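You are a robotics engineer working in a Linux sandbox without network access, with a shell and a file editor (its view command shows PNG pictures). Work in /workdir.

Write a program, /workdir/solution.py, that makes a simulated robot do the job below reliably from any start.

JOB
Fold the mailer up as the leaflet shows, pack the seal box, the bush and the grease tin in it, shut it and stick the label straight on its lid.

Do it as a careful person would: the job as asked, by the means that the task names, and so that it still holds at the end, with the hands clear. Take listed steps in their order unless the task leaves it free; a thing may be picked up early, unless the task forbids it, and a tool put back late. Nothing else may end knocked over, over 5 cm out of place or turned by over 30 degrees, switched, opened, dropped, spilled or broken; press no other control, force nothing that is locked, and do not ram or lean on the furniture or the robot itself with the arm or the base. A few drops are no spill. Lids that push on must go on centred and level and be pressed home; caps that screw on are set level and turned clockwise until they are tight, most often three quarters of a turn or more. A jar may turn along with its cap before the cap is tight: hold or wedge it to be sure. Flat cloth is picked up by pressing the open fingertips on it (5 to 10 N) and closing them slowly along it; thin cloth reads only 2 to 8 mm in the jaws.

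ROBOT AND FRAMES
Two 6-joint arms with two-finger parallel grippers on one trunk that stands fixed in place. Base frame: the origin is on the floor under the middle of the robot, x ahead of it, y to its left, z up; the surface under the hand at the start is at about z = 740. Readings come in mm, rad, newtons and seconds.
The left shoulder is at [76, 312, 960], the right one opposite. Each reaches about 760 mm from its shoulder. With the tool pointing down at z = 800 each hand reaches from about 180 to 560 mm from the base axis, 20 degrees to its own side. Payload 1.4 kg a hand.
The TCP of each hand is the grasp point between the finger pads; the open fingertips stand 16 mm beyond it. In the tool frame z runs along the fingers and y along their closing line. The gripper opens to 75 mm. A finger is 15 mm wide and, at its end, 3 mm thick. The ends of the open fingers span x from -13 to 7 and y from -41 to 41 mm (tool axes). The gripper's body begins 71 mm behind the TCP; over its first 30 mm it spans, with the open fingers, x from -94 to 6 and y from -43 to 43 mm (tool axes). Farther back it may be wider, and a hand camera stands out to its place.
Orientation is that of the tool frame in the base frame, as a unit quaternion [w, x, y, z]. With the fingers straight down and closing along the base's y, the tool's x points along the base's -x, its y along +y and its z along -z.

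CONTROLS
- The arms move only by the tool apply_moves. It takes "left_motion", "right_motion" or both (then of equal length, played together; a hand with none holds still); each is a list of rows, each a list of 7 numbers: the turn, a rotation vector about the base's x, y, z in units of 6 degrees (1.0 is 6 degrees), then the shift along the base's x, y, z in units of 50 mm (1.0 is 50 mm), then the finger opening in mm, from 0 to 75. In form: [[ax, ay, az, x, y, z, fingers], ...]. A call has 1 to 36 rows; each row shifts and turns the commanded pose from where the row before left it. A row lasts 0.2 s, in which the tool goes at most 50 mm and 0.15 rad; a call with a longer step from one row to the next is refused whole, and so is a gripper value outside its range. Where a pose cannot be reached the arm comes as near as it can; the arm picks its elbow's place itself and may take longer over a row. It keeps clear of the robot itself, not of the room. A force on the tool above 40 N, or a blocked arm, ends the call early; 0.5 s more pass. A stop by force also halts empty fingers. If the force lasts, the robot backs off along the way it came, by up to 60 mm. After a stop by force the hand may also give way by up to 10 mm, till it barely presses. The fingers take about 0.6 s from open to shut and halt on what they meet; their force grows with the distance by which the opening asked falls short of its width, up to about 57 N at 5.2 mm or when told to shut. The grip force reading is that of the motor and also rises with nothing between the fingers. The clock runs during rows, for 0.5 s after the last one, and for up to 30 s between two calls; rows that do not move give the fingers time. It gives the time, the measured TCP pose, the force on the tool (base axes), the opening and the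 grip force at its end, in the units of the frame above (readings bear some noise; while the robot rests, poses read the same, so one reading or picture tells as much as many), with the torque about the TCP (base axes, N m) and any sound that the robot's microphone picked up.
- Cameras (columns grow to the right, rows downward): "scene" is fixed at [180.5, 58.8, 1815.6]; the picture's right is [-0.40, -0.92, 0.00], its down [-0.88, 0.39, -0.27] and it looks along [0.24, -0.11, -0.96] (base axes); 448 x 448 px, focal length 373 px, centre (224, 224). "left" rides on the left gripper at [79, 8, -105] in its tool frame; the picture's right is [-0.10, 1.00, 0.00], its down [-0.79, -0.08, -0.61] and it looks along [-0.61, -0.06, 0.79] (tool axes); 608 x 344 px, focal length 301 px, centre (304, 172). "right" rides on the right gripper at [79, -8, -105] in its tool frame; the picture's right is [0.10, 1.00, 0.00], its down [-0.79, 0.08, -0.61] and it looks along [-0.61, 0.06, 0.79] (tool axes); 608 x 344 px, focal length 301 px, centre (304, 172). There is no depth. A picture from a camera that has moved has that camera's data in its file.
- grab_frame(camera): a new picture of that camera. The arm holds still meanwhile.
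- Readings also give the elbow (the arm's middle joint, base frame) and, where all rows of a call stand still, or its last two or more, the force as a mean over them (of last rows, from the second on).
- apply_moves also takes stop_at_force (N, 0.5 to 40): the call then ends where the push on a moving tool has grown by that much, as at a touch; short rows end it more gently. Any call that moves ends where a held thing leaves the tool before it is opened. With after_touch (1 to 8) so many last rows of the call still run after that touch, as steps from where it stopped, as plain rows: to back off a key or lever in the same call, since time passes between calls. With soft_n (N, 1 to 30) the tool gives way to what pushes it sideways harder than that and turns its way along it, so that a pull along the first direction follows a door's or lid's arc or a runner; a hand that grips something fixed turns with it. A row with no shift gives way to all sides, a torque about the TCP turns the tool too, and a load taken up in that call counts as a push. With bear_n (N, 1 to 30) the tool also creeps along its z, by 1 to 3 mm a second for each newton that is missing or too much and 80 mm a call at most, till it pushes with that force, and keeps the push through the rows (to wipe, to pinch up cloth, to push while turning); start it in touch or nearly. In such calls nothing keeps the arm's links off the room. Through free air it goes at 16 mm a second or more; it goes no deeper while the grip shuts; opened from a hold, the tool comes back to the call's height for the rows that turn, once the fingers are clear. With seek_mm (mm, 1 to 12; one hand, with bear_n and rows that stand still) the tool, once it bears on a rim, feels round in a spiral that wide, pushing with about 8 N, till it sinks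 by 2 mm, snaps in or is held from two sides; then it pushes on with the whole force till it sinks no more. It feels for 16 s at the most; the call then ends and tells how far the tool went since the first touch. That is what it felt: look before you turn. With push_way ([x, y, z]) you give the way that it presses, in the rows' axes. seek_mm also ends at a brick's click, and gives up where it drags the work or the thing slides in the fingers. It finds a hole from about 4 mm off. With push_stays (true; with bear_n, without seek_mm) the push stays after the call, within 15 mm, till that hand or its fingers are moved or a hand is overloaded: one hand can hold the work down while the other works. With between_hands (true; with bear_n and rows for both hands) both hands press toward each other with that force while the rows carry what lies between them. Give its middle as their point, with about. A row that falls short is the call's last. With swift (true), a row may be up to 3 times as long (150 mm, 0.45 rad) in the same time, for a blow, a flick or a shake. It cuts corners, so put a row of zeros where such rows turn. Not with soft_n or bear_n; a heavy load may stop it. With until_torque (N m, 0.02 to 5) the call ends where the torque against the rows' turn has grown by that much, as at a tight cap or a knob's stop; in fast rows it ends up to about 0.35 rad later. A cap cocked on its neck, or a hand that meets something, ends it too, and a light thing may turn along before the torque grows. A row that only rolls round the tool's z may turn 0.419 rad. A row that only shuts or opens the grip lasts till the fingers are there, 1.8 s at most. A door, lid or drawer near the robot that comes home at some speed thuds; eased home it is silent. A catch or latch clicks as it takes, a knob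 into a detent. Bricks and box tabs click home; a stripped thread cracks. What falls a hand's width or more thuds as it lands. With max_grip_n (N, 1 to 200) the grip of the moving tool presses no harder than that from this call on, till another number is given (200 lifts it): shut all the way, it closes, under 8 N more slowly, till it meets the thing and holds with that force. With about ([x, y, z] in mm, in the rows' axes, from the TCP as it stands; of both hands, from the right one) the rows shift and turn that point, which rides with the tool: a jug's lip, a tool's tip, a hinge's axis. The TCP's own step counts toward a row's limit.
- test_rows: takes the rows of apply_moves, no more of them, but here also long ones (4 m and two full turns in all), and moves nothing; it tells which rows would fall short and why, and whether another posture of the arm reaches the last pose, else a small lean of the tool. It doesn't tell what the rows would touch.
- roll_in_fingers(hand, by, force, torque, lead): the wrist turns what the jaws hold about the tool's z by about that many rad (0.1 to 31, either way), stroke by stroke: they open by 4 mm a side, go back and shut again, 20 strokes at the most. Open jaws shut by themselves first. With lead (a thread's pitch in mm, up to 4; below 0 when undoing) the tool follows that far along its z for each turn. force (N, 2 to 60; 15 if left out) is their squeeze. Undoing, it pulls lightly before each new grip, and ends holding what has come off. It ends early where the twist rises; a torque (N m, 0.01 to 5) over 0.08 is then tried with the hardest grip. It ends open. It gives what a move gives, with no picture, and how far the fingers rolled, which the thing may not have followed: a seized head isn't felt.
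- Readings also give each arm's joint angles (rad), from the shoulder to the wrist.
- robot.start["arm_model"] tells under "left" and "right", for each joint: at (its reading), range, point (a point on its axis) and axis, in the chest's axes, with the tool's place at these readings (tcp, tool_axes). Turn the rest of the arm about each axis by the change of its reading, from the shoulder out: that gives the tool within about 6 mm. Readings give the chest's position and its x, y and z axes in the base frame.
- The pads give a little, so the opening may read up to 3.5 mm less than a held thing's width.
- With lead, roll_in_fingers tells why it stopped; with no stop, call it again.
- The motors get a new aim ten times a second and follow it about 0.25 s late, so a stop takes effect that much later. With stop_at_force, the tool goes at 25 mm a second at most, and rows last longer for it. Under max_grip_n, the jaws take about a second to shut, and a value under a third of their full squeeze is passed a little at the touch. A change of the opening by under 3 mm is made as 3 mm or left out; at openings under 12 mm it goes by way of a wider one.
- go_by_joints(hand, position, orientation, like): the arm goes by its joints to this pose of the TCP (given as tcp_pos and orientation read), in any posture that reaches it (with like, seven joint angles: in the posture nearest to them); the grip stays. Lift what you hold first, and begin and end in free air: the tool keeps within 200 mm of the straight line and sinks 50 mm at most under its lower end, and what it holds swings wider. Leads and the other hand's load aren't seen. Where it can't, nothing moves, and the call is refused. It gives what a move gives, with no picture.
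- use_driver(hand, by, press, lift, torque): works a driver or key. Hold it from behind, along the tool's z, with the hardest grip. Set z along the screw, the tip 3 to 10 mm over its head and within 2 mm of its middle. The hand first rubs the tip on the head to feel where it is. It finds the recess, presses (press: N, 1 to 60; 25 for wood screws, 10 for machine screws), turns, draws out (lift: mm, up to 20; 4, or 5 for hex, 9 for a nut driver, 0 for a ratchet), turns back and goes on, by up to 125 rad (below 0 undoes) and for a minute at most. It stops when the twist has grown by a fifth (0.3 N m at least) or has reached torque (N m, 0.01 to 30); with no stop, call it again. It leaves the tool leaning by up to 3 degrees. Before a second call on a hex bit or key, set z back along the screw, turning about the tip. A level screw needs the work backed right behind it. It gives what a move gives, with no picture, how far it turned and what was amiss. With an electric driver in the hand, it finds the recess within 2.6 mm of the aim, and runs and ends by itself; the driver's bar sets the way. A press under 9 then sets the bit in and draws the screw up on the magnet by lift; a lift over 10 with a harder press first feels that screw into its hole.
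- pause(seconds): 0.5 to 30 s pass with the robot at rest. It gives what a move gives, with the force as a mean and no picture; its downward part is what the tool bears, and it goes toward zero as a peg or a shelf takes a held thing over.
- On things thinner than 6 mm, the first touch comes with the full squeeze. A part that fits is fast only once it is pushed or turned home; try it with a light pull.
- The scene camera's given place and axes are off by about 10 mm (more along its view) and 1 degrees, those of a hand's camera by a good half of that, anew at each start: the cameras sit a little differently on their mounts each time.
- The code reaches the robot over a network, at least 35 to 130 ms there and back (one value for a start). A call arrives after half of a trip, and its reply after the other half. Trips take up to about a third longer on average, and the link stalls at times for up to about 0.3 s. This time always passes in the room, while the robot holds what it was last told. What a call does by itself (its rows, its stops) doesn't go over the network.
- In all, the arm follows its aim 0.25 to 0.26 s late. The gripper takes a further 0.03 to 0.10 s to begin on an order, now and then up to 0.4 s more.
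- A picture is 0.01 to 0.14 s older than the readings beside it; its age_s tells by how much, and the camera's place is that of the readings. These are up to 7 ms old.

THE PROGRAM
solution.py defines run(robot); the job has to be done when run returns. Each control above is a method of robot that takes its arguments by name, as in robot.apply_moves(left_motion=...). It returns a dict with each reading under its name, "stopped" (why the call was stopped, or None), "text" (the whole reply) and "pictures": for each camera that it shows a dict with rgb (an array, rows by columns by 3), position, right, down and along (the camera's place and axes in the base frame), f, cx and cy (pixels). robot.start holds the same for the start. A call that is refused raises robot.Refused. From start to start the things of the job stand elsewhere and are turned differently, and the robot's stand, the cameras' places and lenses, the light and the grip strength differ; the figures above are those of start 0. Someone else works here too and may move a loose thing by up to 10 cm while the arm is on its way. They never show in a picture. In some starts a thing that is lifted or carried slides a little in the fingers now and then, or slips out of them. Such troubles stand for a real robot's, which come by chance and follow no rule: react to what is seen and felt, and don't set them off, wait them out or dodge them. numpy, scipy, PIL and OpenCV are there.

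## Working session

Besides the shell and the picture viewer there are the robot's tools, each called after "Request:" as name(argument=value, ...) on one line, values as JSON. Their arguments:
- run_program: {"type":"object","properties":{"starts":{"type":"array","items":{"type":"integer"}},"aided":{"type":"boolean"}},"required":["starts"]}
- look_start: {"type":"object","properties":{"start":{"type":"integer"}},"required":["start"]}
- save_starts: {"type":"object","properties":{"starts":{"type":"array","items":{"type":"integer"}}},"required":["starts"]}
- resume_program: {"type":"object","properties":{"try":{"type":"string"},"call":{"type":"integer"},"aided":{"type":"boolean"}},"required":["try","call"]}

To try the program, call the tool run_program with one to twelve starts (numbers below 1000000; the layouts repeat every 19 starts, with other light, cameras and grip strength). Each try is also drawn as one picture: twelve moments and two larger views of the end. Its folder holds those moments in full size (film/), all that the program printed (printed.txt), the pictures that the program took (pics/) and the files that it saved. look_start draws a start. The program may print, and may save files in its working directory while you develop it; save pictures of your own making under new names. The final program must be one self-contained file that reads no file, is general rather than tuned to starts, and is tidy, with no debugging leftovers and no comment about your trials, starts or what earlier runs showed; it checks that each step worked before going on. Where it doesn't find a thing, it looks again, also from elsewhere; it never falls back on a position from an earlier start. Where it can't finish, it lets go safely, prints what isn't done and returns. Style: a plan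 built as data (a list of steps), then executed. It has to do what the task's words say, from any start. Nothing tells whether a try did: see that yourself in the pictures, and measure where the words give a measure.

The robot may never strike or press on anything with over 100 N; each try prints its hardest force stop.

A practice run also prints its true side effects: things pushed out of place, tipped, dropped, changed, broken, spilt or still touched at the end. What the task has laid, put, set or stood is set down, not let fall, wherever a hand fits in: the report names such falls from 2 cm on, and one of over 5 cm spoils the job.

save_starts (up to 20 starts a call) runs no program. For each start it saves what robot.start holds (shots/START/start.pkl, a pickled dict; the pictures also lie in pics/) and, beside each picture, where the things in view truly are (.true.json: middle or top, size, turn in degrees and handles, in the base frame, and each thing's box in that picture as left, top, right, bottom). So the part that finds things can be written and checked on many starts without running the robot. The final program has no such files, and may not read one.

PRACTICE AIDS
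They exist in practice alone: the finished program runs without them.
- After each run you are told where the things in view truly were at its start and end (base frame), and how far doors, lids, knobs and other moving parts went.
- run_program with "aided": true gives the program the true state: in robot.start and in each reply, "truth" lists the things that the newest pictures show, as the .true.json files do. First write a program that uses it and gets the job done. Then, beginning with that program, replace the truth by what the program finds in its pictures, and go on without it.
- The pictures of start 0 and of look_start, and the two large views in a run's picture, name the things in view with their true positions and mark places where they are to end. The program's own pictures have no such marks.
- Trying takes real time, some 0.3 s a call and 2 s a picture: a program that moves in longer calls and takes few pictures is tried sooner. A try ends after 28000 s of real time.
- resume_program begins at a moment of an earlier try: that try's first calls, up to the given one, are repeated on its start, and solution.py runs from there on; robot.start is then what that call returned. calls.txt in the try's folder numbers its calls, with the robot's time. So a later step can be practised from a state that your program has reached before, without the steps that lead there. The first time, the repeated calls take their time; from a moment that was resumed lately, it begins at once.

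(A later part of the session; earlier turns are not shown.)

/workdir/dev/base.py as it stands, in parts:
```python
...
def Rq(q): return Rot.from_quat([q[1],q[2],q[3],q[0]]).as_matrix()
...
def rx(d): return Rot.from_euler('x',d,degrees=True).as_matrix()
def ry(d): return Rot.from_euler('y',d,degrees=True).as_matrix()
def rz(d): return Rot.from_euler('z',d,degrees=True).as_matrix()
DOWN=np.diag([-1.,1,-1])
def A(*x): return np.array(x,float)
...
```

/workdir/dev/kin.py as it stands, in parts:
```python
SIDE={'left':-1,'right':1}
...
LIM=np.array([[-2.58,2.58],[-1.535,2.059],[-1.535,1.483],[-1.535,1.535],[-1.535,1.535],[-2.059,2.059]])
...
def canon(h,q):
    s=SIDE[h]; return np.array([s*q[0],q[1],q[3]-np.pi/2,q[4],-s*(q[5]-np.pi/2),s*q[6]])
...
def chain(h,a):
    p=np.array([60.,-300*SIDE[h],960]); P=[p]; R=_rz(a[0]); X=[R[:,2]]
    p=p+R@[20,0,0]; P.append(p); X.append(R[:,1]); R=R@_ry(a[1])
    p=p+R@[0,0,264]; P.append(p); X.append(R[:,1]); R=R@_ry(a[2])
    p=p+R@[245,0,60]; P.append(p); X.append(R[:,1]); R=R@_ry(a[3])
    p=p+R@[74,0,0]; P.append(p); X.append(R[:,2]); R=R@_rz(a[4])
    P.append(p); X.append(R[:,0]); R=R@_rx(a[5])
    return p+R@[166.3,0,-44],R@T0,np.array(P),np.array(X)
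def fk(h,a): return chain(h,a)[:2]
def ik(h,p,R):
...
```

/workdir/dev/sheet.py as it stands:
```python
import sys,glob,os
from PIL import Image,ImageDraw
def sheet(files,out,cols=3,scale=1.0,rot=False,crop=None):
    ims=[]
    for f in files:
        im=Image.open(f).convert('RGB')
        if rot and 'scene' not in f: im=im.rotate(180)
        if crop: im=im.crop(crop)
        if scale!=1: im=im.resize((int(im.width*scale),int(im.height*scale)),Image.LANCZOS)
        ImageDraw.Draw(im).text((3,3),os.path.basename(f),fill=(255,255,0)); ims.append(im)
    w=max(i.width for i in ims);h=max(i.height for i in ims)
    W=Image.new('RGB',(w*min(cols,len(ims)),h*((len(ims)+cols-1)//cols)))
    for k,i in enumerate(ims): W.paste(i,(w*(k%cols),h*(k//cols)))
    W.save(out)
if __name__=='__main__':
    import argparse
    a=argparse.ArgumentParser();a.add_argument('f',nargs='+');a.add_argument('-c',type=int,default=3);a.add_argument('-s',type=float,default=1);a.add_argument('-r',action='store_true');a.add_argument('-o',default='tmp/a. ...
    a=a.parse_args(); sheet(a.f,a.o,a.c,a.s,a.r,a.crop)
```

View /workdir/tmp/a.png

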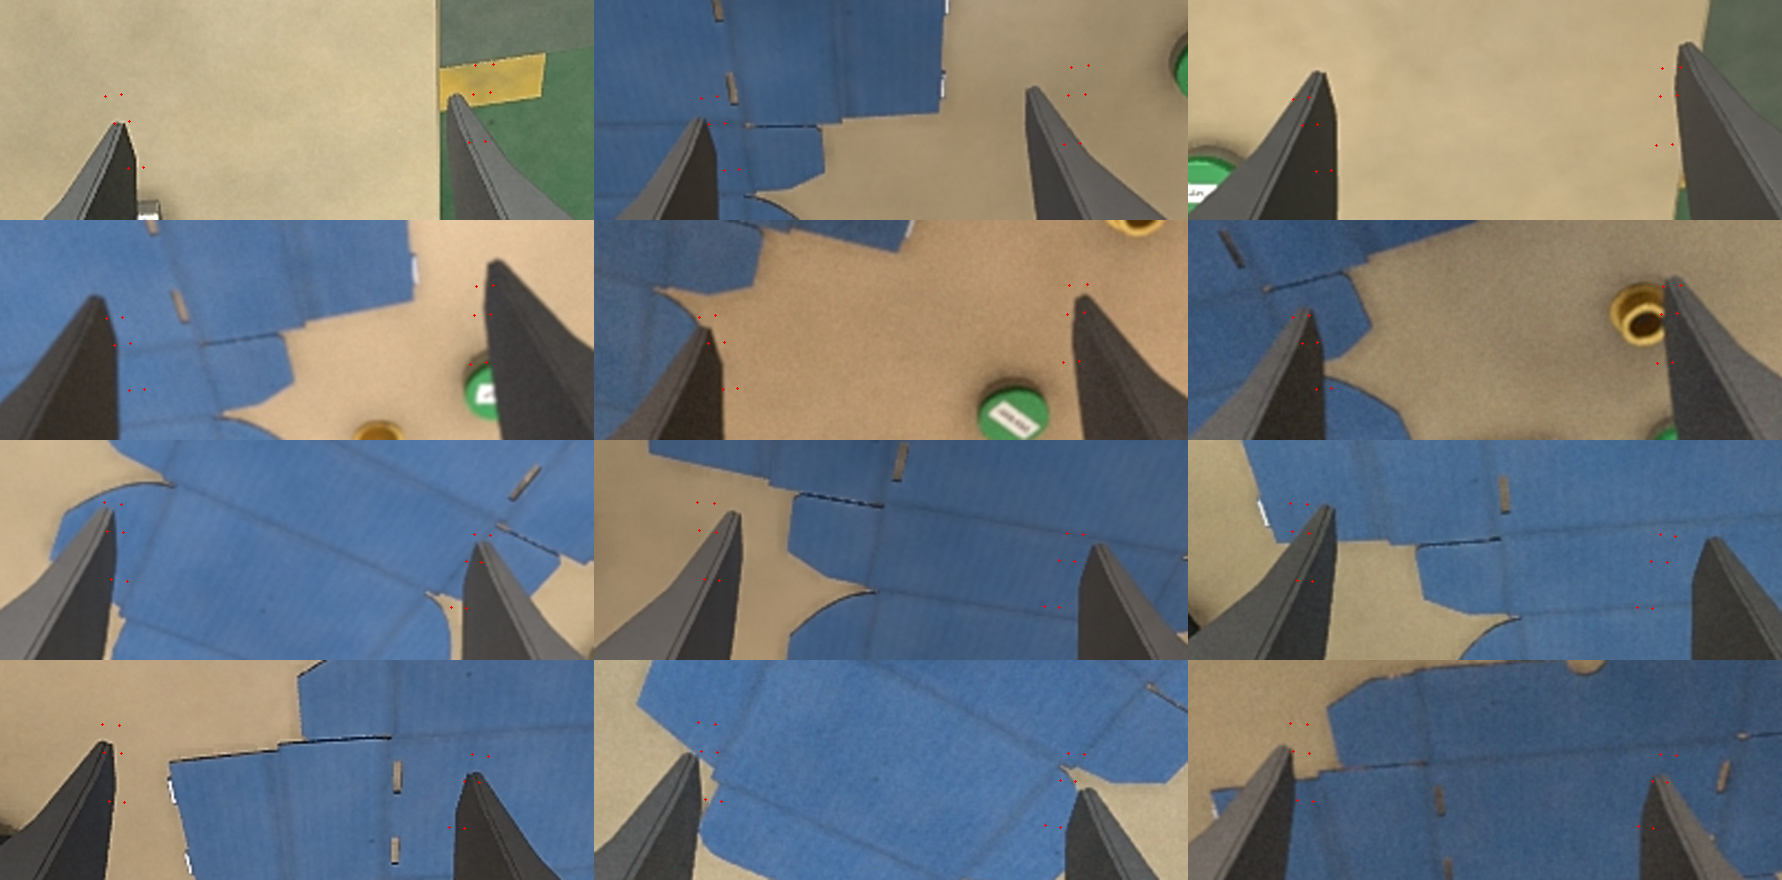

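```bash
cd /workdir; cat > dev/rig.py <<'EOF'
import cv2, os, sys, time
from scipy.optimize import least_squares
from scipy.ndimage import map_coordinates
LOG=open('log.txt','a') if os.path.exists('.link') else sys.stdout
def say(*a): print(*a,file=LOG,flush=True)
rv=lambda x:Rot.from_rotvec(x).as_matrix()
lg=lambda R:Rot.from_matrix(R).as_rotvec()
ZT=2.6
TIP=A(2,0,16)
OUT=np.array([[11.0,-112.5],[87.3,-112.5],[87.4,-110.6],[111.7,-109],[136.6,-94.8],[136.6,-61.0],[137.0,-55.3],[150.0,-55.3],[150.1,-51.3],[212.4,-48.2],[212.4,48.2],[150.1,51.3],[150.0,55.3],[137.0,55.3],[136.6,61.0],[136.6,94.8],[111.7,109],[89.0,110.5],[86.8,116.7],[98.5,122.0],[109.0,131.3],[119.0,143.8],[129.1,159.8],[129.2,193.8],[80.0,211.1],[80.0,218.5],[74.8,219.0],[74.8,249.4],[72.8,257.6],[68.5,264.1],[62.5,268.7],[54.1,270.9],[0.0,270.9]])
def outline():
    P=[];N=[]
    for a,b in zip(OUT,OUT[1:]):
        L=np.linalg.norm(b-a)
        if L<7.5: continue
        d=(b-a)/L
        for t in np.arange(2.5,L-2.4,3):
            p=a+d*t
            if p[0]>205 and 13<abs(p[1])<42: continue
            for g in(1,-1): P.append([p[0]*g,p[1],ZT]);N.append([d[1]*g,-d[0],0])
    return np.array(P),np.array(N)
OP,ON=outline()
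def proj(P,c,R,f=300.8):
    d=(P-c)@R; z=np.maximum(d[:,2],1); return np.c_[d[:,0]/z*f+303.5,d[:,1]/z*f+171.5]
def blue(rgb):
    x=rgb.astype('f4'); tan=(x[...,0]>x[...,2]*1.15)&(x[...,0]>80)
    k=np.median(x[...,2][tan]/x[...,0][tan]) if tan.sum()>500 else .7
    return x[...,2]-k*x[...,0]
FM=np.zeros((344,608),'u1'); cv2.fillPoly(FM,[np.array([(290,120),(318,120),(352,190),(412,260),(425,295),(480,305),(480,344),(130,344),(130,305),(185,295),(198,255),(260,190)])],1)
def measure(b,P,N,c,R,w):
    uv=proj(P,c,R);t=proj(P+np.cross([0,0,1],N),c,R)-uv; n=np.c_[t[:,1],-t[:,0]];n/=np.linalg.norm(n,axis=1)[:,None]+1e-9
    n*=np.sign(((proj(P+N,c,R)-uv)*n).sum(1))[:,None]
    s=np.arange(-w-4,w+4.01,.5);Q=uv[:,None]+n[:,None]*s[None,:,None]
    g=map_coordinates(b,[Q[...,1],Q[...,0]],order=1,cval=np.nan)
    g[map_coordinates(FM,[Q[...,1],Q[...,0]],order=0)>0]=np.nan
    D=np.nan_to_num(g[:,:-12]-g[:,12:]);k=np.argmax(D[:,2:-2]-np.abs(s[8:-8])*.3,1)+8;r=np.arange(len(P))
    hi=(g[r,k-6]+g[r,k-7]+g[r,k-8])/3;lo=(g[r,k+6]+g[r,k+7]+g[r,k+8])/3
    W=g[r[:,None],k[:,None]+np.arange(-6,7)]
    e=s[k]-3.25+.5*np.clip((W-lo[:,None])/(hi-lo+1e-6)[:,None],-.3,1.3).sum(1)
    ok=np.isfinite(e)&(hi-lo>30)&(np.abs(lo)<.3*hi)&(((P-c)@R)[:,2]>30)
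    return ok,uv+n*np.nan_to_num(e)[:,None],n
def fit_flat(b,c0,R0,ws=(35,25,15,8,4,3)):
    y=np.zeros(6);c,R=c0,R0
    for w in ws:
        ok,q,n=measure(b,OP,ON,c,R,w)
        if ok.sum()<40: return None
        f=lambda y:np.r_[((proj(OP[ok],c0+y[:3],rv(y[3:]/200)@R0)-q[ok])*n[ok]).sum(1),y*.02*w/3]
        s=least_squares(f,y,loss='cauchy',f_scale=w/5);y=s.x
        c,R=c0+y[:3],rv(y[3:]/200)@R0
    return dict(c=c,R=R,n=int(ok.sum()),res=np.median(abs(s.fun[:-6])),cov=np.linalg.inv(s.jac.T@s.jac))
def grav(h,a):
    p,R,P,X=chain(h,a); m=A(1.5,1,.45,.4,.7)*9.81e-3
    C=np.array([(P[1]+P[2])/2,(P[2]+P[3])/2,(P[3]+P[4])/2,P[4]+R[:,2]*20,P[4]+R[:,2]*75])
    o=np.zeros(6)
    for j in range(1,6):
        d=m[j-1:]@(C[j-1:]-P[j]); o[j]=d[0]*X[j][1]-d[1]*X[j][0]
    return o
PRI=np.r_[1.5,1.5,2,3,2,2, .01,.08,.12,.3,.3,.01, 6,5,6, .6,.6,.6]
MEAN=np.r_[np.zeros(6),0,.05,.17,.8,.5,0,np.zeros(6)]
class Hand:
    def __init__(s,h,st):
        s.h=h; s.y=MEAN.copy(); p,R=np.array(st[h+'_tcp_pos']),Rq(st[h+'_orientation']); s.cmd=(p,R); s.grip=min(75,st[h+'_gripper_width'])
        c=st['pictures'].get(h)
        if c: s.mc=R.T@(c['position']-p); s.mR=Rot.from_matrix(R.T@np.c_[c['right'],c['down'],c['along']]).as_matrix()
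        s.views=[]; s.goal=s.true(p,R); s.bias=np.zeros(3)
    def delta(s,a,y=None,g=None):
        y=s.y if y is None else y
        return np.radians(y[:6]+y[6:12]*(grav(s.h,a) if g is None else g))
    def true(s,p,R):
        a=ik(s.h,p,R)[0]; p,R=fk(s.h,a+s.delta(a)); return p+R@TIP,R
    def joints(s,t,R):
        b=ik(s.h,t-R@TIP,R)[0]; a=b-s.delta(b); return b-s.delta(a)
    def cam(s,a,y=None,g=None):
        y=s.y if y is None else y
        p,R=fk(s.h,a+s.delta(a,y,g)); return p+R@(s.mc+y[12:15]),R@s.mR@rv(np.radians(y[15:18]))
def margin(h,a): return min((a-LIM[:,0]).min(),(LIM[:,1]-a).min(),a[2]+1.15)
class Rig:
    def __init__(s,robot,state=None):
        s.r=robot; s.last=robot.start; s.n=0; s.pics=[]
        if state: s.__dict__.update(state); s.H={}
        if state:
            for h,d in state['H'].items(): s.H[h]=Hand.__new__(Hand); s.H[h].__dict__.update(d)
        else: s.H={h:Hand(h,robot.start) for h in SIDE}
    def done(s):
        s.n+=1; os.makedirs('st',exist_ok=True)
        d={k:v for k,v in s.__dict__.items() if k not in('r','H','pics','last')}; d['H']={h:H.__dict__ for h,H in s.H.items()}
        pickle.dump(d,open(f'st/{s.n}.pkl','wb'))
    def a(s,h):
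        a=canon(h,s.last[h+'_joint angles']); p=np.array(s.last[h+'_tcp_pos']); q,R,P,X=chain(h,a)
        return ik(h,p,R)[0]
    def tip(s,h): return s.H[h].true(*fk(h,s.a(h)))
    def W(s,*p): return s.C+s.M@np.array(p,float).ravel()
    def L(s,p): return s.M.T@(p-s.C)
    def snap(s,h,tag=''):
        r=s.r.grab_frame(camera=h); p=r['pictures'][h]; s.truth=r.get('truth'); s.done()
        v=dict(h=h,rgb=p['rgb'],C=s.C,M=s.M,truth=s.truth,tag=tag,tips={k:s.tip(k) for k in SIDE},w={k:s.last[k+'_gripper_width'] for k in SIDE})
        if h!='scene': v['a']=s.a(h); v['cam']=s.H[h].cam(v['a'])
        else: v['p']=p
        os.makedirs('v',exist_ok=True); pickle.dump(v,open(f'v/{s.n:03d}.pkl','wb')); cv2.imwrite(f'v/{s.n:03d}_{h}.png',p['rgb'][...,::-1])
        return v
    def angles(s):
        m=[t for t in s.truth if t['name']=='mailer']
        say('   truth',s.n,[(s.L(np.array(t['centre'])).round(1).tolist(),t['yaw'],t['tilt']) for t in m],{''.join(w[0] for w in t['name'].split()[1:])+t['name'].split()[-1][1:]:round(t['now']) for t in s.truth if 'now' in t and abs(t['now'])>0.6})
    def rows(s,h,path,step,rstep):
        H=s.H[h]; t,R=H.goal; out=[]
        for w in path:
            T=t if w[0] is None else np.array(w[0],float); Q=R if len(w)<2 or w[1] is None else w[1]
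            if len(w)>2: H.grip=w[2]
            r=lg(Q@R.T); n=max(1,int(np.ceil(max(np.linalg.norm(T-t)/step,np.linalg.norm(r)/rstep,np.linalg.norm(T-t-(Q-R)@TIP)/45)-1e-6)))
            for k in np.arange(1,n+1)/n:
                a=H.joints(t+(T-t)*k+H.bias,rv(r*k)@R)
                if margin(h,a)<0.02: raise RuntimeError(f'{h} out of reach {T} {np.degrees(a)}')
                p,F=fk(h,a); out.append([*map(float,np.r_[np.degrees(lg(F@H.cmd[1].T))/6,(p-H.cmd[0])/50]),float(H.grip)]); H.cmd=(p,F)
            t,R=T,Q
        H.goal=(t,R); return out
    def move(s,step=30,rstep=.12,quiet=False,kw={},**paths):
        rows={h:s.rows(h,p,step,rstep) for h,p in paths.items()}; n=max(map(len,rows.values()))
        for h in rows: rows[h]+=[[0,0,0,0,0,0,float(s.H[h].grip)]]*(n-len(rows[h]))
        for i in range(0,n,36):
            s.last=s.r.apply_moves(**{h+'_motion':r[i:i+36] for h,r in rows.items()},**kw); s.done()
            ex=[l for l in s.last['text'].split('\n') if not l.startswith(('left_','right_','t:','chest','left joints allow','right joints allow'))]
            if ex or s.last['stopped']: say('!!',s.n,s.last['stopped'],ex)
            if s.last['stopped']: break
        if not quiet:
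            for h in rows: s.show(h)
    def show(s,h):
        t,R=s.tip(h); G,Q=s.H[h].goal
        say(s.n,h[0],'t',s.last['t'],'goal',s.L(G),'err',s.M.T@(t-G),'lag',np.degrees(s.a(h)-ik(h,*s.H[h].cmd)[0]),'F',s.M.T@np.array(s.last[h+'_ft_force']),'w',s.last[h+'_gripper_width'])
    def solve(s):
        hs=list(SIDE); C0,M0=s.C,s.M
        def res(x):
            o=[x[36:]/A(50,50,1,20)]; C=C0+x[36:39]; M=rz(x[39])@M0
            o[0][2]=C[2]-740
            for i,h in enumerate(hs):
                y=x[18*i:18*i+18]; H=s.H[h]; o.append((y-MEAN)/PRI)
                for v in H.views:
                    c,R=H.cam(v['a'],y,v['g']); o.append(v['L']@np.r_[M.T@(c-C)-v['c'],lg(M.T@R@v['R'].T)*200])
            return np.concatenate(o)
        r=least_squares(res,np.r_[s.H[hs[0]].y,s.H[hs[1]].y,0,0,0,0],x_scale=np.r_[PRI,PRI,3,3,1,1],max_nfev=8); x=r.x
        for i,h in enumerate(hs): H=s.H[h]; H.y=x[18*i:18*i+18]; H.goal=H.true(*H.cmd)
        s.C=C0+x[36:39]; s.M=rz(x[39])@M0; return np.mean(r.fun**2)
    def calib_view(s,h):
        v=s.snap(h); c,R=v['cam']; o=fit_flat(blue(v['rgb']),s.L(c),s.M.T@R)
        if o is None or o['res']>.35: say('bad view',o and o['res']); return
        o['a']=v['a']; o['g']=grav(h,v['a']); o['L']=np.linalg.cholesky(np.linalg.inv(o['cov']*.3**2+np.eye(6)*.6**2)).T
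        s.H[h].views.append(o); say('view',h,o['n'],round(o['res'],2),'innov',o['c']-s.L(c),np.degrees(lg(o['R']@R.T@s.M)),'chi',round(s.solve(),2))
    def calibrate(s):
        park={h:(A(250,-400*SIDE[h],950),DOWN,0) for h in SIDE}
        s.move(left=[park['left']],step=45,quiet=True)
        for h in('right','left'):
            g=SIDE[h]
            for yaw,pit,rol,d,u,v in[(10,25,0,360,0,60),(60,30,15,300,0,60),(110,20,0,290,0,20),(75,0,-15,260,-20,0),(30,-20,15,290,0,60),(-25,10,20,270,20,30),(-55,25,0,280,0,30),(10,35,-20,230,0,20)]:
                for k in np.linspace(1,0,6):
                    R=rz(g*(40+(yaw-40)*k))@ry(pit*k)@rx(g*rol*k)@DOWN
                    t=s.W(g*u,v,0)-R@A(-.61,0,.79)*d-R@A(77,0,-121); t[0]=max(t[0],220); t[2]=max(t[2],800)
                    if margin(h,s.H[h].joints(t,R))>.12: break
                s.move(**{h:[(t,R,0),(None,)]},step=45,rstep=.14,quiet=True); s.calib_view(h)
            s.move(**{h:[(A(300,-150*g,920),DOWN),park[h]]},step=45,rstep=.14,quiet=True)
            say(h,s.H[h].y.round(2).tolist())
        say('mailer',s.C,np.degrees(lg(s.M)))
def begin(robot):
    b=Rig(robot); m=[t for t in robot.start['truth'] if t['name']=='mailer'][0]
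    b.C=A(*m['centre'][:2],740); b.M=rz(m['yaw']); b.calibrate(); say(m); return b
def resume(robot,run,n):
    d=pickle.load(open(f'/workdir/runs/{run}/st/{n}.pkl','rb')); return Rig(robot,d)
def tool(b,head,lean=0,side=0):
    """camera side faces the mailer-frame heading `head`; lean>0 moves the tip ahead of the wrist that way"""
    return b.M@rz(head)@ry(-lean)@rx(side)@np.diag([1.,-1,-1])
EOF
cat > dev/mk.sh <<'EOF'
#!/bin/bash
cd /workdir; cat dev/base.py dev/kin.py dev/rig.py "$@" > solution.py; python3 -m py_compile solution.py
EOF
chmod +x dev/mk.sh
cat > dev/e3.py <<'EOF'
def run(robot):
    b=begin(robot)
    say(os.listdir('/workdir/runs'))
    RL=tool(b,-120); RR=tool(b,-60)
    b.move(left=[(b.W(-20,0,120),RL),(b.W(-20,0,20),)],right=[(b.W(235,0,120),RR),(b.W(235,0,20),)])
    for z in (12,8,6,4,2,0,-2,-4,-8,-12,-16,-20,-12,-4,4,12):
        b.move(left=[(b.W(-20,0,z),)],right=[(b.W(235,0,z),)],step=4)
        if z in(8,-8): b.snap('left');b.snap('right')
EOF
dev/mk.sh dev/e3.py
```

```text
(no output)
```

Request:
run_program(starts=[15], aided=true)

```text
start 15: the program ran to its end; ended at 65 s after 56 calls; force stops 0; side effects: none; picture: runs/005_start15/film.png
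truly, at the start (base frame, mm): mailer middle [341.0, 0.0, 741.0], turned -103.0 degrees; seal box middle [256.0, 249.0, 748.0], turned 165.0 degrees; mailer inside top [345.0, 0.0, 743.0], turned -103.0 degrees; bush middle [334.0, 325.0, 749.0], turned -108.0 degrees; grease tin middle [504.0, 176.0, 749.0], turned 29.0 degrees; label middle [420.0, -254.0, 815.0], turned -114.0 degrees; mailer right front ear middle [236.0, -90.0, 741.0], turned to -0.0 degrees (shut 90.0, open 0.0); mailer front wall middle [260.0, 19.0, 741.0], turned to 0.0 degrees (shut 90.0, open 0.0); mailer left inner wall middle [382.0, 182.0, 741.0], turned to 0.0 degrees (shut 90.0, open 0.0); mailer right outer wall middle [315.0, -117.0, 741.0], turned to -0.0 degrees (shut 90.0, open 0.0); mailer right wall top middle [307.0, -149.0, 741.0], turned to 0.0 degrees (shut 90.0, open 0.0); mailer left wall top middle [375.0, 150.0, 741.0], turned to 0.0 degrees (shut 90.0, open 0.0); mailer right inner wall middle [300.0, -181.0, 741.0], turned to 0.0 degrees (shut 90.0, open 0.0); mailer left outer wall middle [367.0, 118.0, 741.0], turned to -0.0 degrees (shut 90.0, open 0.0); mailer right back ear middle [397.0, -126.0, 741.0], turned to 0.0 degrees (shut 90.0, open 0.0); mailer back wall middle [423.0, -18.0, 741.0], turned to -0.0 degrees (shut 90.0, open 0.0)
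truly, at the end (base frame, mm): mailer middle [341.0, 0.0, 741.0], turned -103.0 degrees; seal box middle [256.0, 249.0, 748.0], turned 165.0 degrees; mailer inside top [345.0, 0.0, 743.0], turned -103.0 degrees; bush middle [334.0, 325.0, 749.0], turned -108.0 degrees; label middle [420.0, -254.0, 815.0], turned -114.0 degrees; mailer right inner wall middle [300.0, -181.0, 741.0], turned to 0.0 degrees (shut 90.0, open 0.0); mailer right wall top middle [307.0, -149.0, 741.0], turned to 0.0 degrees (shut 90.0, open 0.0); mailer back wall middle [423.0, -18.0, 741.0], turned to -0.0 degrees (shut 90.0, open 0.0); mailer front wall middle [260.0, 19.0, 742.0], turned to 0.0 degrees (shut 90.0, open 0.0); mailer left outer wall middle [367.0, 118.0, 741.0], turned to -0.0 degrees (shut 90.0, open 0.0); mailer right outer wall middle [315.0, -117.0, 741.0], turned to -0.0 degrees (shut 90.0, open 0.0); mailer left back ear middle [446.0, 91.0, 742.0], turned to 0.0 degrees (shut 90.0, open 0.0); mailer left front ear middle [285.0, 127.0, 741.0], turned to -0.0 degrees (shut 90.0, open 0.0); mailer left wall top middle [375.0, 150.0, 741.0], turned to -0.0 degrees (shut 90.0, open 0.0); mailer right front ear middle [236.0, -90.0, 741.0], turned to -0.0 degrees (shut 90.0, open 0.0); mailer right back ear middle [397.0, -126.0, 741.0], turned to 0.0 degrees (shut 90.0, open 0.0)
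truly, parts that move: mailer right front ear turns from 90 (shut) to 0 (open) degrees: -0 at the start, -0 to -0 on the way, -0 at the end; mailer front wall turns from 90 (shut) to 0 (open) degrees: 0 at the start, 0 to 0 on the way, 0 at the end; mailer left inner wall turns from 90 (shut) to 0 (open) degrees: 0 at the start, 0 to 0 on the way, 0 at the end; mailer right outer wall turns from 90 (shut) to 0 (open) degrees: -0 at the start, -0 to -0 on the way, -0 at the end; mailer right wall top turns from 90 (shut) to 0 (open) degrees: 0 at the start, 0 to 0 on the way, 0 at the end; mailer left wall top turns from 90 (shut) to 0 (open) degrees: 0 at the start, 0 to 0 on the way, -0 at the end; mailer right inner wall turns from 90 (shut) to 0 (open) degrees: 0 at the start, 0 to 0 on the way, 0 at the end; mailer left outer wall turns from 90 (shut) to 0 (open) degrees: -0 at the start, -0 to -0 on the way, -0 at the end
```

```bash
cd /workdir; cat $(ls -d runs/* | tail -1)/log.txt
```

```text
view right 233 0.1 innov [-9.6 -6.6 -4.7] [ 4.4 -0.2  2.2] chi 0.08
view right 225 0.11 innov [2.1 0.  1.4] [0.  0.2 0. ] chi 0.11
view right 202 0.2 innov [ 3.3 -2.9 -2.2] [-0.  -0.3 -0.4] chi 0.23
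view right 163 0.11 innov [-1.6  3.1 -1. ] [ 0.1 -0.4  0.1] chi 0.37
view right 245 0.12 innov [ 1.1  2.1 -0.3] [0.1 0.3 0.5] chi 0.48
view right 206 0.12 innov [ 2.6  1.6 -0.2] [-0.1  0.   0.1] chi 0.54
view right 213 0.12 innov [ 1.4 -1.9  1.3] [0.1 0.2 0.1] chi 0.61
view right 202 0.11 innov [-0.1  0.6 -0.7] [ 0.1 -0.1 -0.3] chi 0.62
right [-0.0, -0.47, -0.62, -1.06, -3.49, -1.29, 0.0, 0.03, 0.12, 0.65, 0.46, 0.0, -1.99, 4.6, 5.87, 0.21, 0.05, -0.28]
view left 229 0.1 innov [-4.2 18.8  2.4] [ 0.6 -0.1 -6.7] chi 0.64
view left 229 0.11 innov [-1.  -1.2  1.2] [-0.  -0.2 -0.2] chi 0.64
view left 193 0.13 innov [-2.4  7.   0.4] [-0.8  0.4  0.3] chi 0.7
view left 214 0.09 innov [ 3.1  2.5 -0. ] [-0.2  0.9  0.2] chi 0.79
view left 244 0.14 innov [ 0.7 -1.6  0. ] [ 0.9  0.2 -0.4] chi 0.93
view left 198 0.09 innov [-5.3 -2.8 -0.6] [ 0.1 -0.6 -0.4] chi 1.1
view left 217 0.07 innov [-1.4 -0.7  3. ] [ 0.  -0.7 -0.3] chi 1.19
view left 197 0.13 innov [-0.2  2.4  0.4] [-0.3  0.2  0.4] chi 1.26
left [0.49, -0.36, -0.11, 0.64, 0.62, 5.07, -0.0, 0.03, 0.06, 0.67, 0.53, 0.0, 2.33, -0.47, 3.06, 0.16, -0.51, 0.2]
mailer [340.6   5.6 739.9] [  -0.    -0.  -101.7]
{'name': 'mailer', 'centre': [341.0, 0.0, 741.0], 'size': [181.0, 108.0, 3.0], 'yaw': -103.0, 'tilt': 0, 'foot_top_z': [740.0, 743.0]}
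['004_start18', '005_start15', '002_start0', '003_start0', '004_start0']
36 l t 50.6 goal [-20.   0.  20.] err [-0.   0.7  3.7] lag [ 0.  -0.4 -0.3  0.5  0.1 -0.2] F [-1.1 -1.8  1.1] w 0.0
36 r t 50.6 goal [235.  -0.  20.] err [0.4 1.8 2.2] lag [-0.3 -0.4 -0.2  0.4  0.1 -0.3] F [0.3 0.5 0.3] w 0.0
37 l t 51.6 goal [-20.   0.  12.] err [-0.   1.6  3.9] lag [ 0.1 -0.1 -0.7  0.9  0.1 -0.1] F [-0.1  0.1 -0.3] w 0.0
37 r t 51.6 goal [235.  -0.  12.] err [-0.1  1.   2. ] lag [-0.1 -0.3 -0.2  0.4  0.1 -0.2] F [-0.2  0.4  0.1] w 0.0
38 l t 52.4 goal [-20.   0.   8.] err [-0.2  1.1  3.5] lag [ 0.1 -0.3 -0.4  0.6  0.1 -0.2] F [-1.   0.4  1. ] w 0.0
38 r t 52.4 goal [235.  -0.   8.] err [-0.   1.1  0.9] lag [-0.1 -0.  -0.3  0.3  0.1 -0.2] F [0.6 0.  0.2] w 0.0
41 l t 53.4 goal [-20.   0.   6.] err [0.4 1.5 3.4] lag [ 0.  -0.1 -0.7  0.7  0.1 -0.2] F [-0.4  0.   0. ] w 0.0
41 r t 53.4 goal [235.  -0.   6.] err [0.  1.2 1.4] lag [-0.2 -0.1 -0.3  0.4  0.1 -0.3] F [-0.2 -0.1 -0.2] w 0.0
42 l t 54.1 goal [-20.   0.   4.] err [0.6 1.2 3.8] lag [-0.  -0.2 -0.7  0.9  0.1 -0.1] F [-0.7 -0.1  0.4] w 0.0
42 r t 54.1 goal [235.  -0.   4.] err [-0.5  1.5  2.2] lag [-0.1 -0.3 -0.4  0.5  0.1 -0.3] F [ 0.9 -0.7  2.1] w 0.0
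43 l t 54.9 goal [-20.   0.   2.] err [-0.3  0.3  2.8] lag [ 0.  -0.2 -0.3  0.6  0.1 -0.2] F [0.  0.4 0.2] w 0.0
43 r t 54.9 goal [235.  -0.   2.] err [-0.8  1.6  3.8] lag [-0.1 -0.6 -0.3  0.7  0.1 -0.1] F [ 1.7 -2.4  4.2] w 0.0
44 l t 55.7 goal [-20.   0.   0.] err [0.6 0.5 3.6] lag [-0.1 -0.2 -0.5  0.8  0.1 -0.2] F [-0.2  1.   2.1] w 0.0
44 r t 55.7 goal [235.  -0.   0.] err [-0.6  2.   5.5] lag [-0.2 -1.  -0.3  1.   0.1 -0.1] F [ 2.5 -2.4  5.8] w 0.0
45 l t 56.5 goal [-20.   0.  -2.] err [0.6 0.6 5.4] lag [-0.1 -0.5 -0.5  1.   0.1 -0.2] F [ 0.4 -1.9  1.1] w 0.0
45 r t 56.5 goal [235.  -0.  -2.] err [-0.7  1.9  7.3] lag [-0.1 -1.3 -0.5  1.6  0.1 -0. ] F [ 0.2 -2.7  7.9] w 0.0
46 l t 57.3 goal [-20.   0.  -4.] err [0.6 0.7 7.4] lag [-0.1 -0.6 -0.7  1.4  0.1 -0.2] F [ 0.2 -1.9  1.7] w 0.0
46 r t 57.3 goal [235.  -0.  -4.] err [-0.7  1.9  8.9] lag [-0.1 -1.7 -0.5  1.9  0.1 -0. ] F [ 1.2 -4.1 10.1] w 0.0
47 l t 58.1 goal [-20.   0.  -8.] err [ 0.3  0.8 10.9] lag [-0.  -1.2 -0.6  1.7  0.1 -0.1] F [ 0.3 -0.3  2.8] w 0.0
47 r t 58.1 goal [235.  -0.  -8.] err [-0.8  1.9 12.6] lag [-0.1 -2.4 -0.6  2.7  0.1  0. ] F [ 1.  -6.  13.3] w 0.0
50 l t 59.1 goal [-20.   0. -12.] err [-0.1  1.  14.8] lag [ 0.  -1.7 -0.7  2.3  0.2 -0.2] F [-0.6 -1.4  4.6] w 0.0
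50 r t 59.1 goal [235.  -0. -12.] err [-1.   1.9 16. ] lag [ 0.1 -3.1 -0.7  3.4 -0.1  0.1] F [ 1.8 -6.7 17.7] w 0.0
51 l t 59.9 goal [-20.   0. -16.] err [ 0.1  1.1 18.6] lag [-0.  -2.1 -0.9  3.   0.2 -0.1] F [-0.8 -1.2  5.5] w 0.0
51 r t 59.9 goal [235.  -0. -16.] err [-0.6  2.4 19.7] lag [-0.  -3.8 -0.7  4.1 -0.2  0.1] F [ 3.  -8.9 20.4] w 0.0
52 l t 60.7 goal [-20.   0. -20.] err [ 0.2  1.2 22.2] lag [-0.  -2.6 -0.8  3.3  0.2 -0.1] F [-0.6 -1.9  7. ] w 0.0
52 r t 60.7 goal [235.  -0. -20.] err [ 0.3  3.  23. ] lag [-0.  -4.5 -0.8  4.9 -0.6  0.4] F [  2.8 -10.1  24.7] w 0.0
53 l t 61.7 goal [-20.   0. -12.] err [ 0.   1.4 14.7] lag [ 0.  -1.5 -0.9  2.4  0.2 -0.2] F [-1.3 -0.5  9. ] w 0.0
53 r t 61.7 goal [235.  -0. -12.] err [ 0.4  3.1 15.9] lag [-0.  -3.1 -0.7  3.3 -0.7  0.5] F [ 2.4 -8.2 18.8] w 0.0
54 l t 62.7 goal [-20.   0.  -4.] err [-0.1  0.8  7.2] lag [ 0.  -0.7 -0.5  1.2  0.1 -0.1] F [-0.3  1.   7.2] w 0.0
54 r t 62.7 goal [235.  -0.  -4.] err [0.6 3.1 8.6] lag [-0.  -1.6 -0.5  1.7 -0.7  0.4] F [-0.2 -3.1  9.1] w 0.0
55 l t 63.7 goal [-20.   0.   4.] err [ 0.1  0.6 -0.3] lag [-0.   0.3 -0.4  0.3  0.1 -0.1] F [0.4 0.5 1.7] w 0.0
55 r t 63.7 goal [235.  -0.   4.] err [1.  2.6 1.5] lag [ 0.  -0.3 -0.1  0.1 -0.7  0.2] F [-0.1 -2.1  2.4] w 0.0
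56 l t 64.7 goal [-20.   0.  12.] err [-1.7 -2.  -5.3] lag [ 0.   0.9 -0.2  0.2  0.1 -0. ] F [-0.3 -0.1 -1. ] w 0.0
56 r t 64.7 goal [235.  -0.  12.] err [ 2.6 -0.5 -1.6] lag [ 0.   0.4  0.   0.  -0.7  0.1] F [ 0.1  0.9 -0.5] w 0.0
```

```bash
cd /workdir; cat > dev/e4.py <<'EOF'
def run(robot):
    b=resume(robot,'005_start15',35)
    RL=tool(b,180,10)
    b.move(left=[(b.W(-75,0,120),RL,75),(b.W(-60,0,70),),(None,)],right=[(b.W(150,0,150),tool(b,-90)),(b.W(30,0,50),),(None,)])
    b.snap('left'); b.snap('right')
    b.move(right=[(b.W(30,0,50),tool(b,-90,0,30)),(None,)]); b.snap('left')
    b.move(right=[(b.W(30,0,50),tool(b,0)),(None,)]); b.snap('left')
    b.move(right=[(b.W(40,0,50),tool(b,0),75),(None,),(None,),(None,)]); b.snap('left'); b.snap('right')
    b.move(right=[(b.W(120,0,40),tool(b,0),75),(None,)]); b.snap('left')
    b.move(right=[(b.W(140,0,40),tool(b,-90),75),(None,)]); b.snap('left')
    b.move(left=[(b.W(-75,0,120),tool(b,180,30),75),(None,)]); b.snap('left')
    b.move(right=[(b.W(120,0,40),tool(b,0),75),(None,)]); b.snap('left')
EOF
dev/mk.sh dev/e4.py
```

```text
(no output)
```

Request:
resume_program(try="005_start15", call=35, aided=true)

```text
start 15: the program crashed; ended at 50 s after 3 calls; force stops 0; side effects: none; picture: runs/006_start15/film.png
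truly, at the start (base frame, mm): mailer middle [341.0, 0.0, 741.0], turned -103.0 degrees; seal box middle [256.0, 249.0, 748.0], turned 165.0 degrees; mailer inside top [345.0, 0.0, 743.0], turned -103.0 degrees; bush middle [334.0, 325.0, 749.0], turned -108.0 degrees; grease tin middle [504.0, 176.0, 749.0], turned 29.0 degrees; label middle [420.0, -254.0, 815.0], turned -114.0 degrees; mailer right front ear middle [236.0, -90.0, 741.0], turned to -0.0 degrees (shut 90.0, open 0.0); mailer front wall middle [260.0, 19.0, 741.0], turned to 0.0 degrees (shut 90.0, open 0.0); mailer left inner wall middle [382.0, 182.0, 741.0], turned to 0.0 degrees (shut 90.0, open 0.0); mailer right outer wall middle [315.0, -117.0, 741.0], turned to -0.0 degrees (shut 90.0, open 0.0); mailer right wall top middle [307.0, -149.0, 741.0], turned to 0.0 degrees (shut 90.0, open 0.0); mailer left wall top middle [375.0, 150.0, 741.0], turned to 0.0 degrees (shut 90.0, open 0.0); mailer right inner wall middle [300.0, -181.0, 741.0], turned to 0.0 degrees (shut 90.0, open 0.0); mailer left outer wall middle [367.0, 118.0, 741.0], turned to -0.0 degrees (shut 90.0, open 0.0); mailer right back ear middle [397.0, -126.0, 741.0], turned to 0.0 degrees (shut 90.0, open 0.0); mailer back wall middle [423.0, -18.0, 741.0], turned to -0.0 degrees (shut 90.0, open 0.0)
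truly, at the end (base frame, mm): mailer middle [341.0, 0.0, 741.0], turned -103.0 degrees; seal box middle [256.0, 249.0, 748.0], turned 165.0 degrees; mailer inside top [345.0, 0.0, 743.0], turned -103.0 degrees; grease tin middle [504.0, 176.0, 749.0], turned 29.0 degrees; label middle [420.0, -254.0, 815.0], turned -114.0 degrees; mailer right outer wall middle [315.0, -117.0, 741.0], turned to -0.0 degrees (shut 90.0, open 0.0); mailer right wall top middle [307.0, -149.0, 741.0], turned to 0.0 degrees (shut 90.0, open 0.0); mailer right back ear middle [397.0, -126.0, 741.0], turned to 0.0 degrees (shut 90.0, open 0.0); mailer right front ear middle [236.0, -90.0, 741.0], turned to -0.0 degrees (shut 90.0, open 0.0); mailer back wall middle [423.0, -18.0, 741.0], turned to -0.0 degrees (shut 90.0, open 0.0); mailer front wall middle [260.0, 19.0, 741.0], turned to 0.0 degrees (shut 90.0, open 0.0); mailer left outer wall middle [367.0, 118.0, 741.0], turned to -0.0 degrees (shut 90.0, open 0.0); mailer right inner wall middle [300.0, -181.0, 741.0], turned to 0.0 degrees (shut 90.0, open 0.0); mailer left wall top middle [375.0, 150.0, 741.0], turned to 0.0 degrees (shut 90.0, open 0.0); mailer left front ear middle [285.0, 127.0, 741.0], turned to -0.0 degrees (shut 90.0, open 0.0); mailer left inner wall middle [382.0, 182.0, 741.0], turned to 0.0 degrees (shut 90.0, open 0.0)
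truly, parts that move: mailer right front ear turns from 90 (shut) to 0 (open) degrees: -0 at the start, -0 to -0 on the way, -0 at the end; mailer front wall turns from 90 (shut) to 0 (open) degrees: 0 at the start, 0 to 0 on the way, 0 at the end; mailer left inner wall turns from 90 (shut) to 0 (open) degrees: 0 at the start, 0 to 0 on the way, 0 at the end; mailer right outer wall turns from 90 (shut) to 0 (open) degrees: -0 at the start, -0 to -0 on the way, -0 at the end; mailer right wall top turns from 90 (shut) to 0 (open) degrees: 0 at the start, 0 to 0 on the way, 0 at the end; mailer left wall top turns from 90 (shut) to 0 (open) degrees: 0 at the start, 0 to 0 on the way, 0 at the end; mailer right inner wall turns from 90 (shut) to 0 (open) degrees: 0 at the start, 0 to 0 on the way, 0 at the end; mailer left outer wall turns from 90 (shut) to 0 (open) degrees: -0 at the start, -0 to -0 on the way, -0 at the end
Traceback (most recent call last):
  File "solution.py", line 242, in run
    b.move(right=[(b.W(30,0,50),tool(b,-90,0,30)),(None,)]); b.snap('left')
    ~~~~~~^^^^^^^^^^^^^^^^^^^^^^^^^^^^^^^^^^^^^^^^^^^^^^^^^
  File "solution.py", line 185, in move
    rows={h:s.rows(h,p,step,rstep) for h,p in paths.items()}; n=max(map(len,rows.values()))
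            ~~~~~~^^^^^^^^^^^^^^^^
  File "solution.py", line 180, in rows
    if margin(h,a)<0.02: raise RuntimeError(f'{h} out of reach {T} {np.degrees(a)}')
                         ^^^^^^^^^^^^^^^^^^^^^^^^^^^^^^^^^^^^^^^^^^^^^^^^^^^^^^^^^^^
RuntimeError: right out of reach [334.6 -23.7 789.9] [ 44.1  72.7 -53.3  98.6 -11.7  62.5]
```

```bash
cd /workdir; R=$(ls -d runs/* | tail -1); echo $R; cat $R/log.txt | cut -c1-150; python3 dev/sheet.py -r $R/v/*left.png
```

```text
runs/006_start15
!! 36 None ['left hand out of reach, approached as far as the arm can: row 14 (row 14: the arm would meet the other arm; short by 23.0 mm and 0.122 ra
36 l t 49.8 goal [-60.   0.  70.] err [-59.  -27.1  63.4] lag [  6.8 -14.    7.3   6.8  -0.8  -7.6] F [-1.4 -0.1 -0.5] w 75.1
36 r t 49.8 goal [30.  0. 50.] err [37.7  1.7 31.9] lag [-3.8 -8.8  6.8  1.7  0.4 -3.6] F [ 0.7 -0.1 -0.7] w 0.0
```

View /workdir/tmp/a.png

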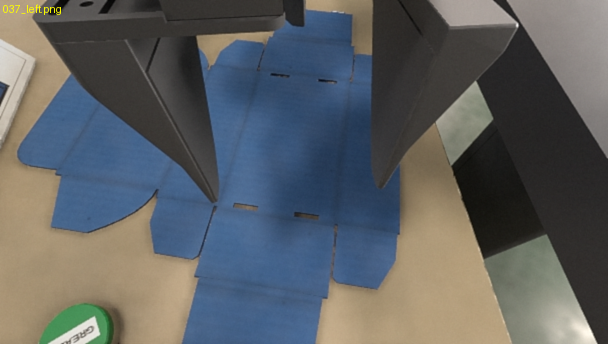

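```bash
cd /workdir; python3 - <<'EOF'
from PIL import Image,ImageDraw
import numpy as np
im=Image.open('runs/006_start15/v/037_left.png')
a=(np.clip((np.array(im)/255.)**0.6*1.2,0,1)*255).astype('u1')
im=Image.fromarray(a)
W=Image.new('RGB',(1800,1000))
for k,(x0,y0) in enumerate([(80,135),(370,120)]):
    c=im.crop((x0,y0,x0+180,y0+200)).resize((900,1000),Image.LANCZOS);d=ImageDraw.Draw(c)
    for x in range((x0//20+1)*20,x0+180,20):
        d.text(((x-x0)*5,0),str(x),fill='red')
        for y in range((y0//20+1)*20,y0+200,20): d.ellipse(((x-x0)*5-1,(y-y0)*5-1,(x-x0)*5+1,(y-y0)*5+1),fill='red');d.text((0,(y-y0)*5),str(y),fill='red')
    W.paste(c,(900*k,0))
W.save('tmp/a.png')
EOF
```

```text
(no output)
```

View /workdir/tmp/a.png

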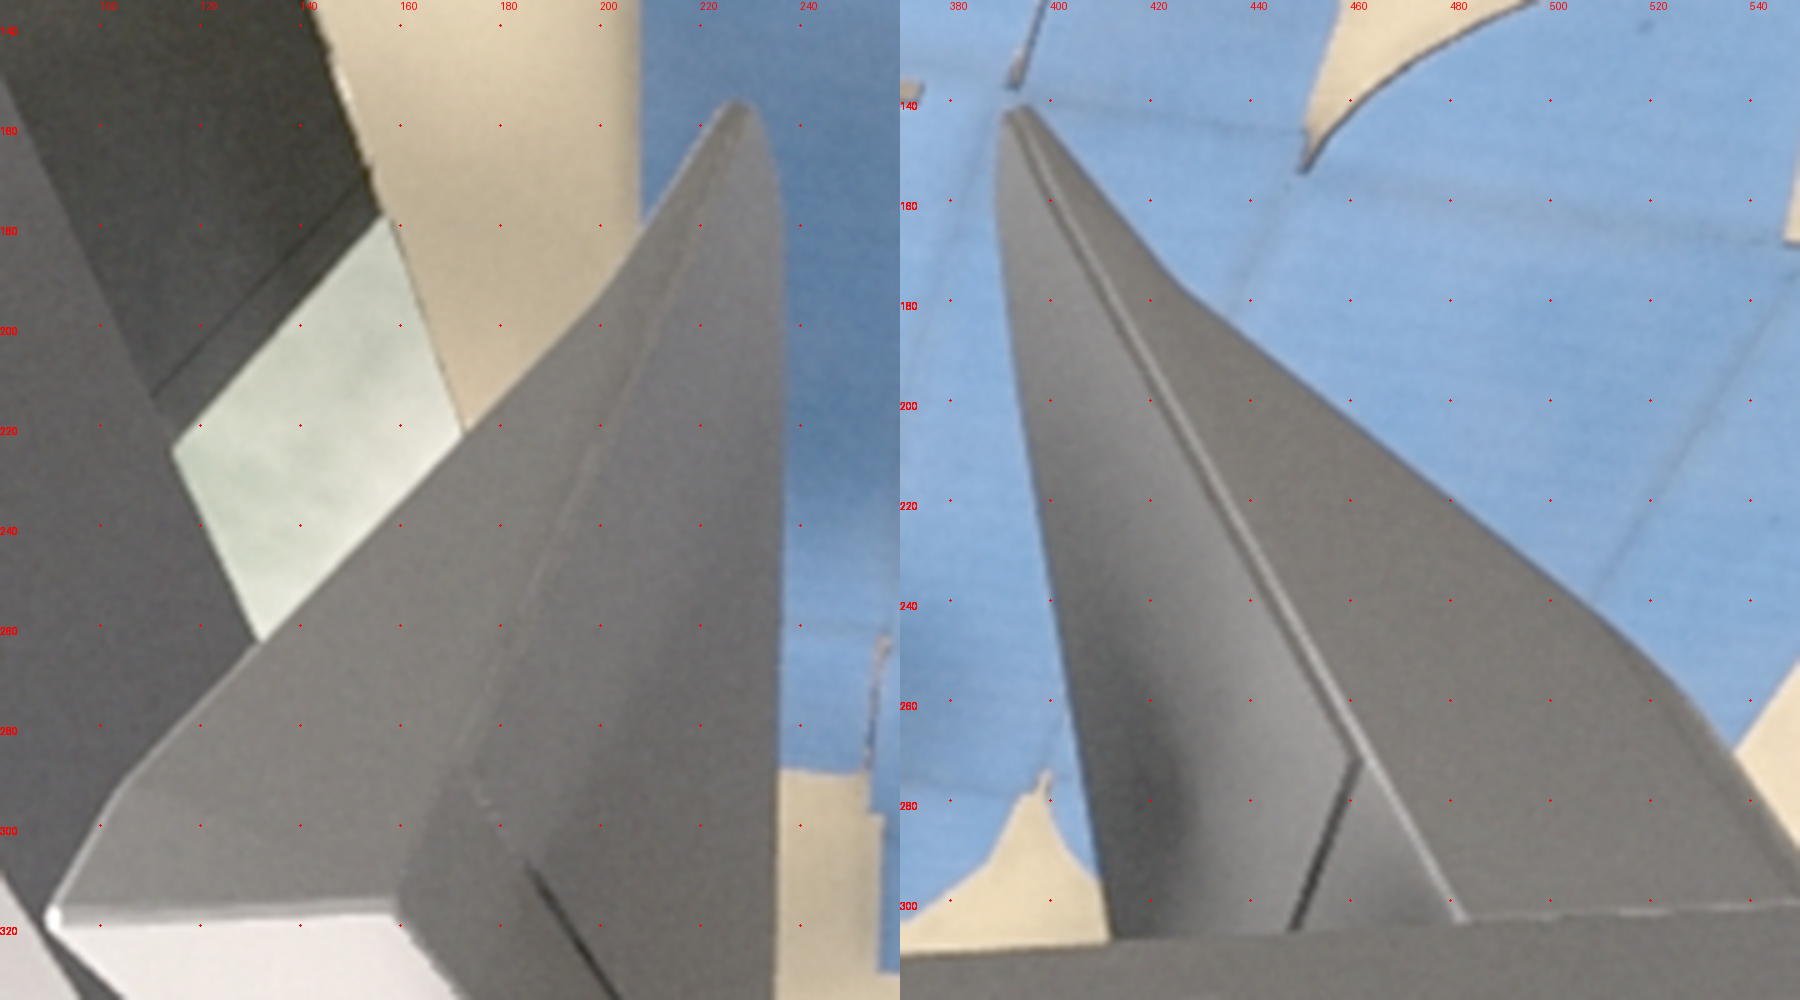

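```bash
cd /workdir; cat > dev/lib.py <<'EOF'
for f in('base','kin','rig'): exec(open(f'/workdir/dev/{f}.py').read())
from PIL import Image
EOF
cat > dev/fing.py <<'EOF'
exec(open('/workdir/dev/lib.py').read())
st=pickle.load(open('runs/005_start15/st/35.pkl','rb'));H=st['H']['left']
c=H['mc']+H['y'][12:15];R=H['mR']@rv(np.radians(H['y'][15:18]))
pp=dict(tipin=((229,155.5),(391,142)),tipout=((224.5,156),(395.5,141)),kink=((200,193.5),(426,177)),kink2=((104,293),(524,254)),rootin=((159,317),(483,304)),pad=((173,289),(462,272)),bk=((236.5,175),(389,162)))
for k,(a,b) in pp.items():
    s=least_squares(lambda X:(proj(np.array([X*[1,-1,1],X]),c,R)+.5-[a,b]).ravel(),[0,38,0]);print(k,s.x,s.fun)
for u,y in[((235.5,330),-38),((236,250),-38),((236.5,175),-37.5),((412,308),38),((400,240),38),((389,162),37.5),((232,159),-37.5),((89,317),-65)]:
    d=R@A((u[0]-304)/300.8,(u[1]-172)/300.8,1);print(u,c+d*(y-c[1])/d[1])
EOF
python3 dev/fing.py
```

```text
tipin [ 6.8 37.  13.8] [ 0.   0.3 -0.  -0.3]
tipout [ 7.7 38.7 12.6] [-0.  -0.1  0.   0.1]
kink [ 1.6 46.9 -5.9] [ 0.1  0.7 -0.  -0.6]
kink2 [ 23.8  46.5 -62.3] [-0.4 -7.4  0.4  6.7]
rootin [ -8.3  49.8 -53.9] [ 0.1  1.8 -0.1 -1.7]
pad [ -1.5  44.8 -47.9] [-0.  -0.2  0.   0.2]
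bk [-8.9 38.5 19.8] [-0.  -0.2  0.   0.2]
(235.5, 330) [-49.5 -38.  -39. ]
(236, 250) [-29.6 -38.  -11.4]
(236.5, 175) [ -7.1 -37.5  17.1]
(412, 308) [-43.7  38.  -36.1]
(400, 240) [-30.2  38.  -11.3]
(389, 162) [-6.1 37.5 16.2]
(232, 159) [  2.4 -37.5  17.7]
(89, 317) [  2.2 -65.  -57.8]
```

```bash
cd /workdir; python3 - <<'EOF'
s=open('dev/rig.py').read()
s=s.replace("TIP=A(2,0,16)","TIP=A(7,0,16)").replace("@ry(-lean)@rx(side)","@ry(lean)@rx(side)").replace('lean>0 moves the tip ahead of the wrist that way','lean>0 moves the wrist that way; side>0 moves the tip to its left')
s=s.replace("        if not quiet:\n            for h in rows: s.show(h)","        s.truth=s.last.get('truth')\n        if not quiet:\n            for h in rows: s.show(h)\n            if s.truth: s.angles()")
s=s.replace("return Rig(robot,d)","b=Rig(robot,d)\n    for H in b.H.values(): H.goal=H.true(*H.cmd)\n    return b")
s=s.replace("'err',s.M.T@(t-G),'lag',np.degrees(s.a(h)-ik(h,*s.H[h].cmd)[0]),","'err',s.M.T@(t-G),")
open('dev/rig.py','w').write(s)
EOF
cat > dev/e5.py <<'EOF'
def arc(b,u,r,angs): return [(b.W(u,-54-r*np.cos(np.radians(a)),1.3+r*np.sin(np.radians(a))),) for a in angs]
def run(robot):
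    b=resume(robot,'005_start15',35)
    RL=tool(b,170,35); RR=tool(b,0,25,12)
    b.move(left=[(b.W(-75,20,100),RL),(b.W(-75,20,20),)],right=[(b.W(120,-125,140),RR),(b.W(60,-125,20),)])
    b.move(left=[(b.W(-75,20,-14),)],right=[(b.W(60,-125,-1),)],step=5)
    b.snap('left'); b.snap('scene'); b.snap('right')
    for v,z in[(-118,0),(-112,0),(-108,2),(-106,6),(-104,10),(-100,14)]:
        b.move(right=[(b.W(60,v,z),)],step=3)
    b.snap('left')
    b.move(right=arc(b,60,48,[30,45]),step=6); b.snap('left')
    b.move(right=arc(b,60,48,[30,15]),step=6)
    b.move(right=arc(b,60,48,[30,45,60,75,90]),step=6); b.snap('left')
    b.move(right=arc(b,60,48,[75,60,45,30]),step=6); b.snap('left')
    b.move(right=arc(b,60,48,[45,60,75,90,105,120]),step=6); b.snap('left')
    b.move(right=arc(b,60,48,[105,90,75,60]),step=6); b.snap('left')
    b.move(right=arc(b,60,48,[75,90,105,120,135,150]),step=6); b.snap('left')
    b.move(right=arc(b,60,48,[135,120,105,90,75,60]),step=6); b.snap('left')
    b.last=robot.pause(seconds=20); b.done(); b.snap('left'); b.angles()
EOF
dev/mk.sh dev/e5.py
```

```text
(no output)
```

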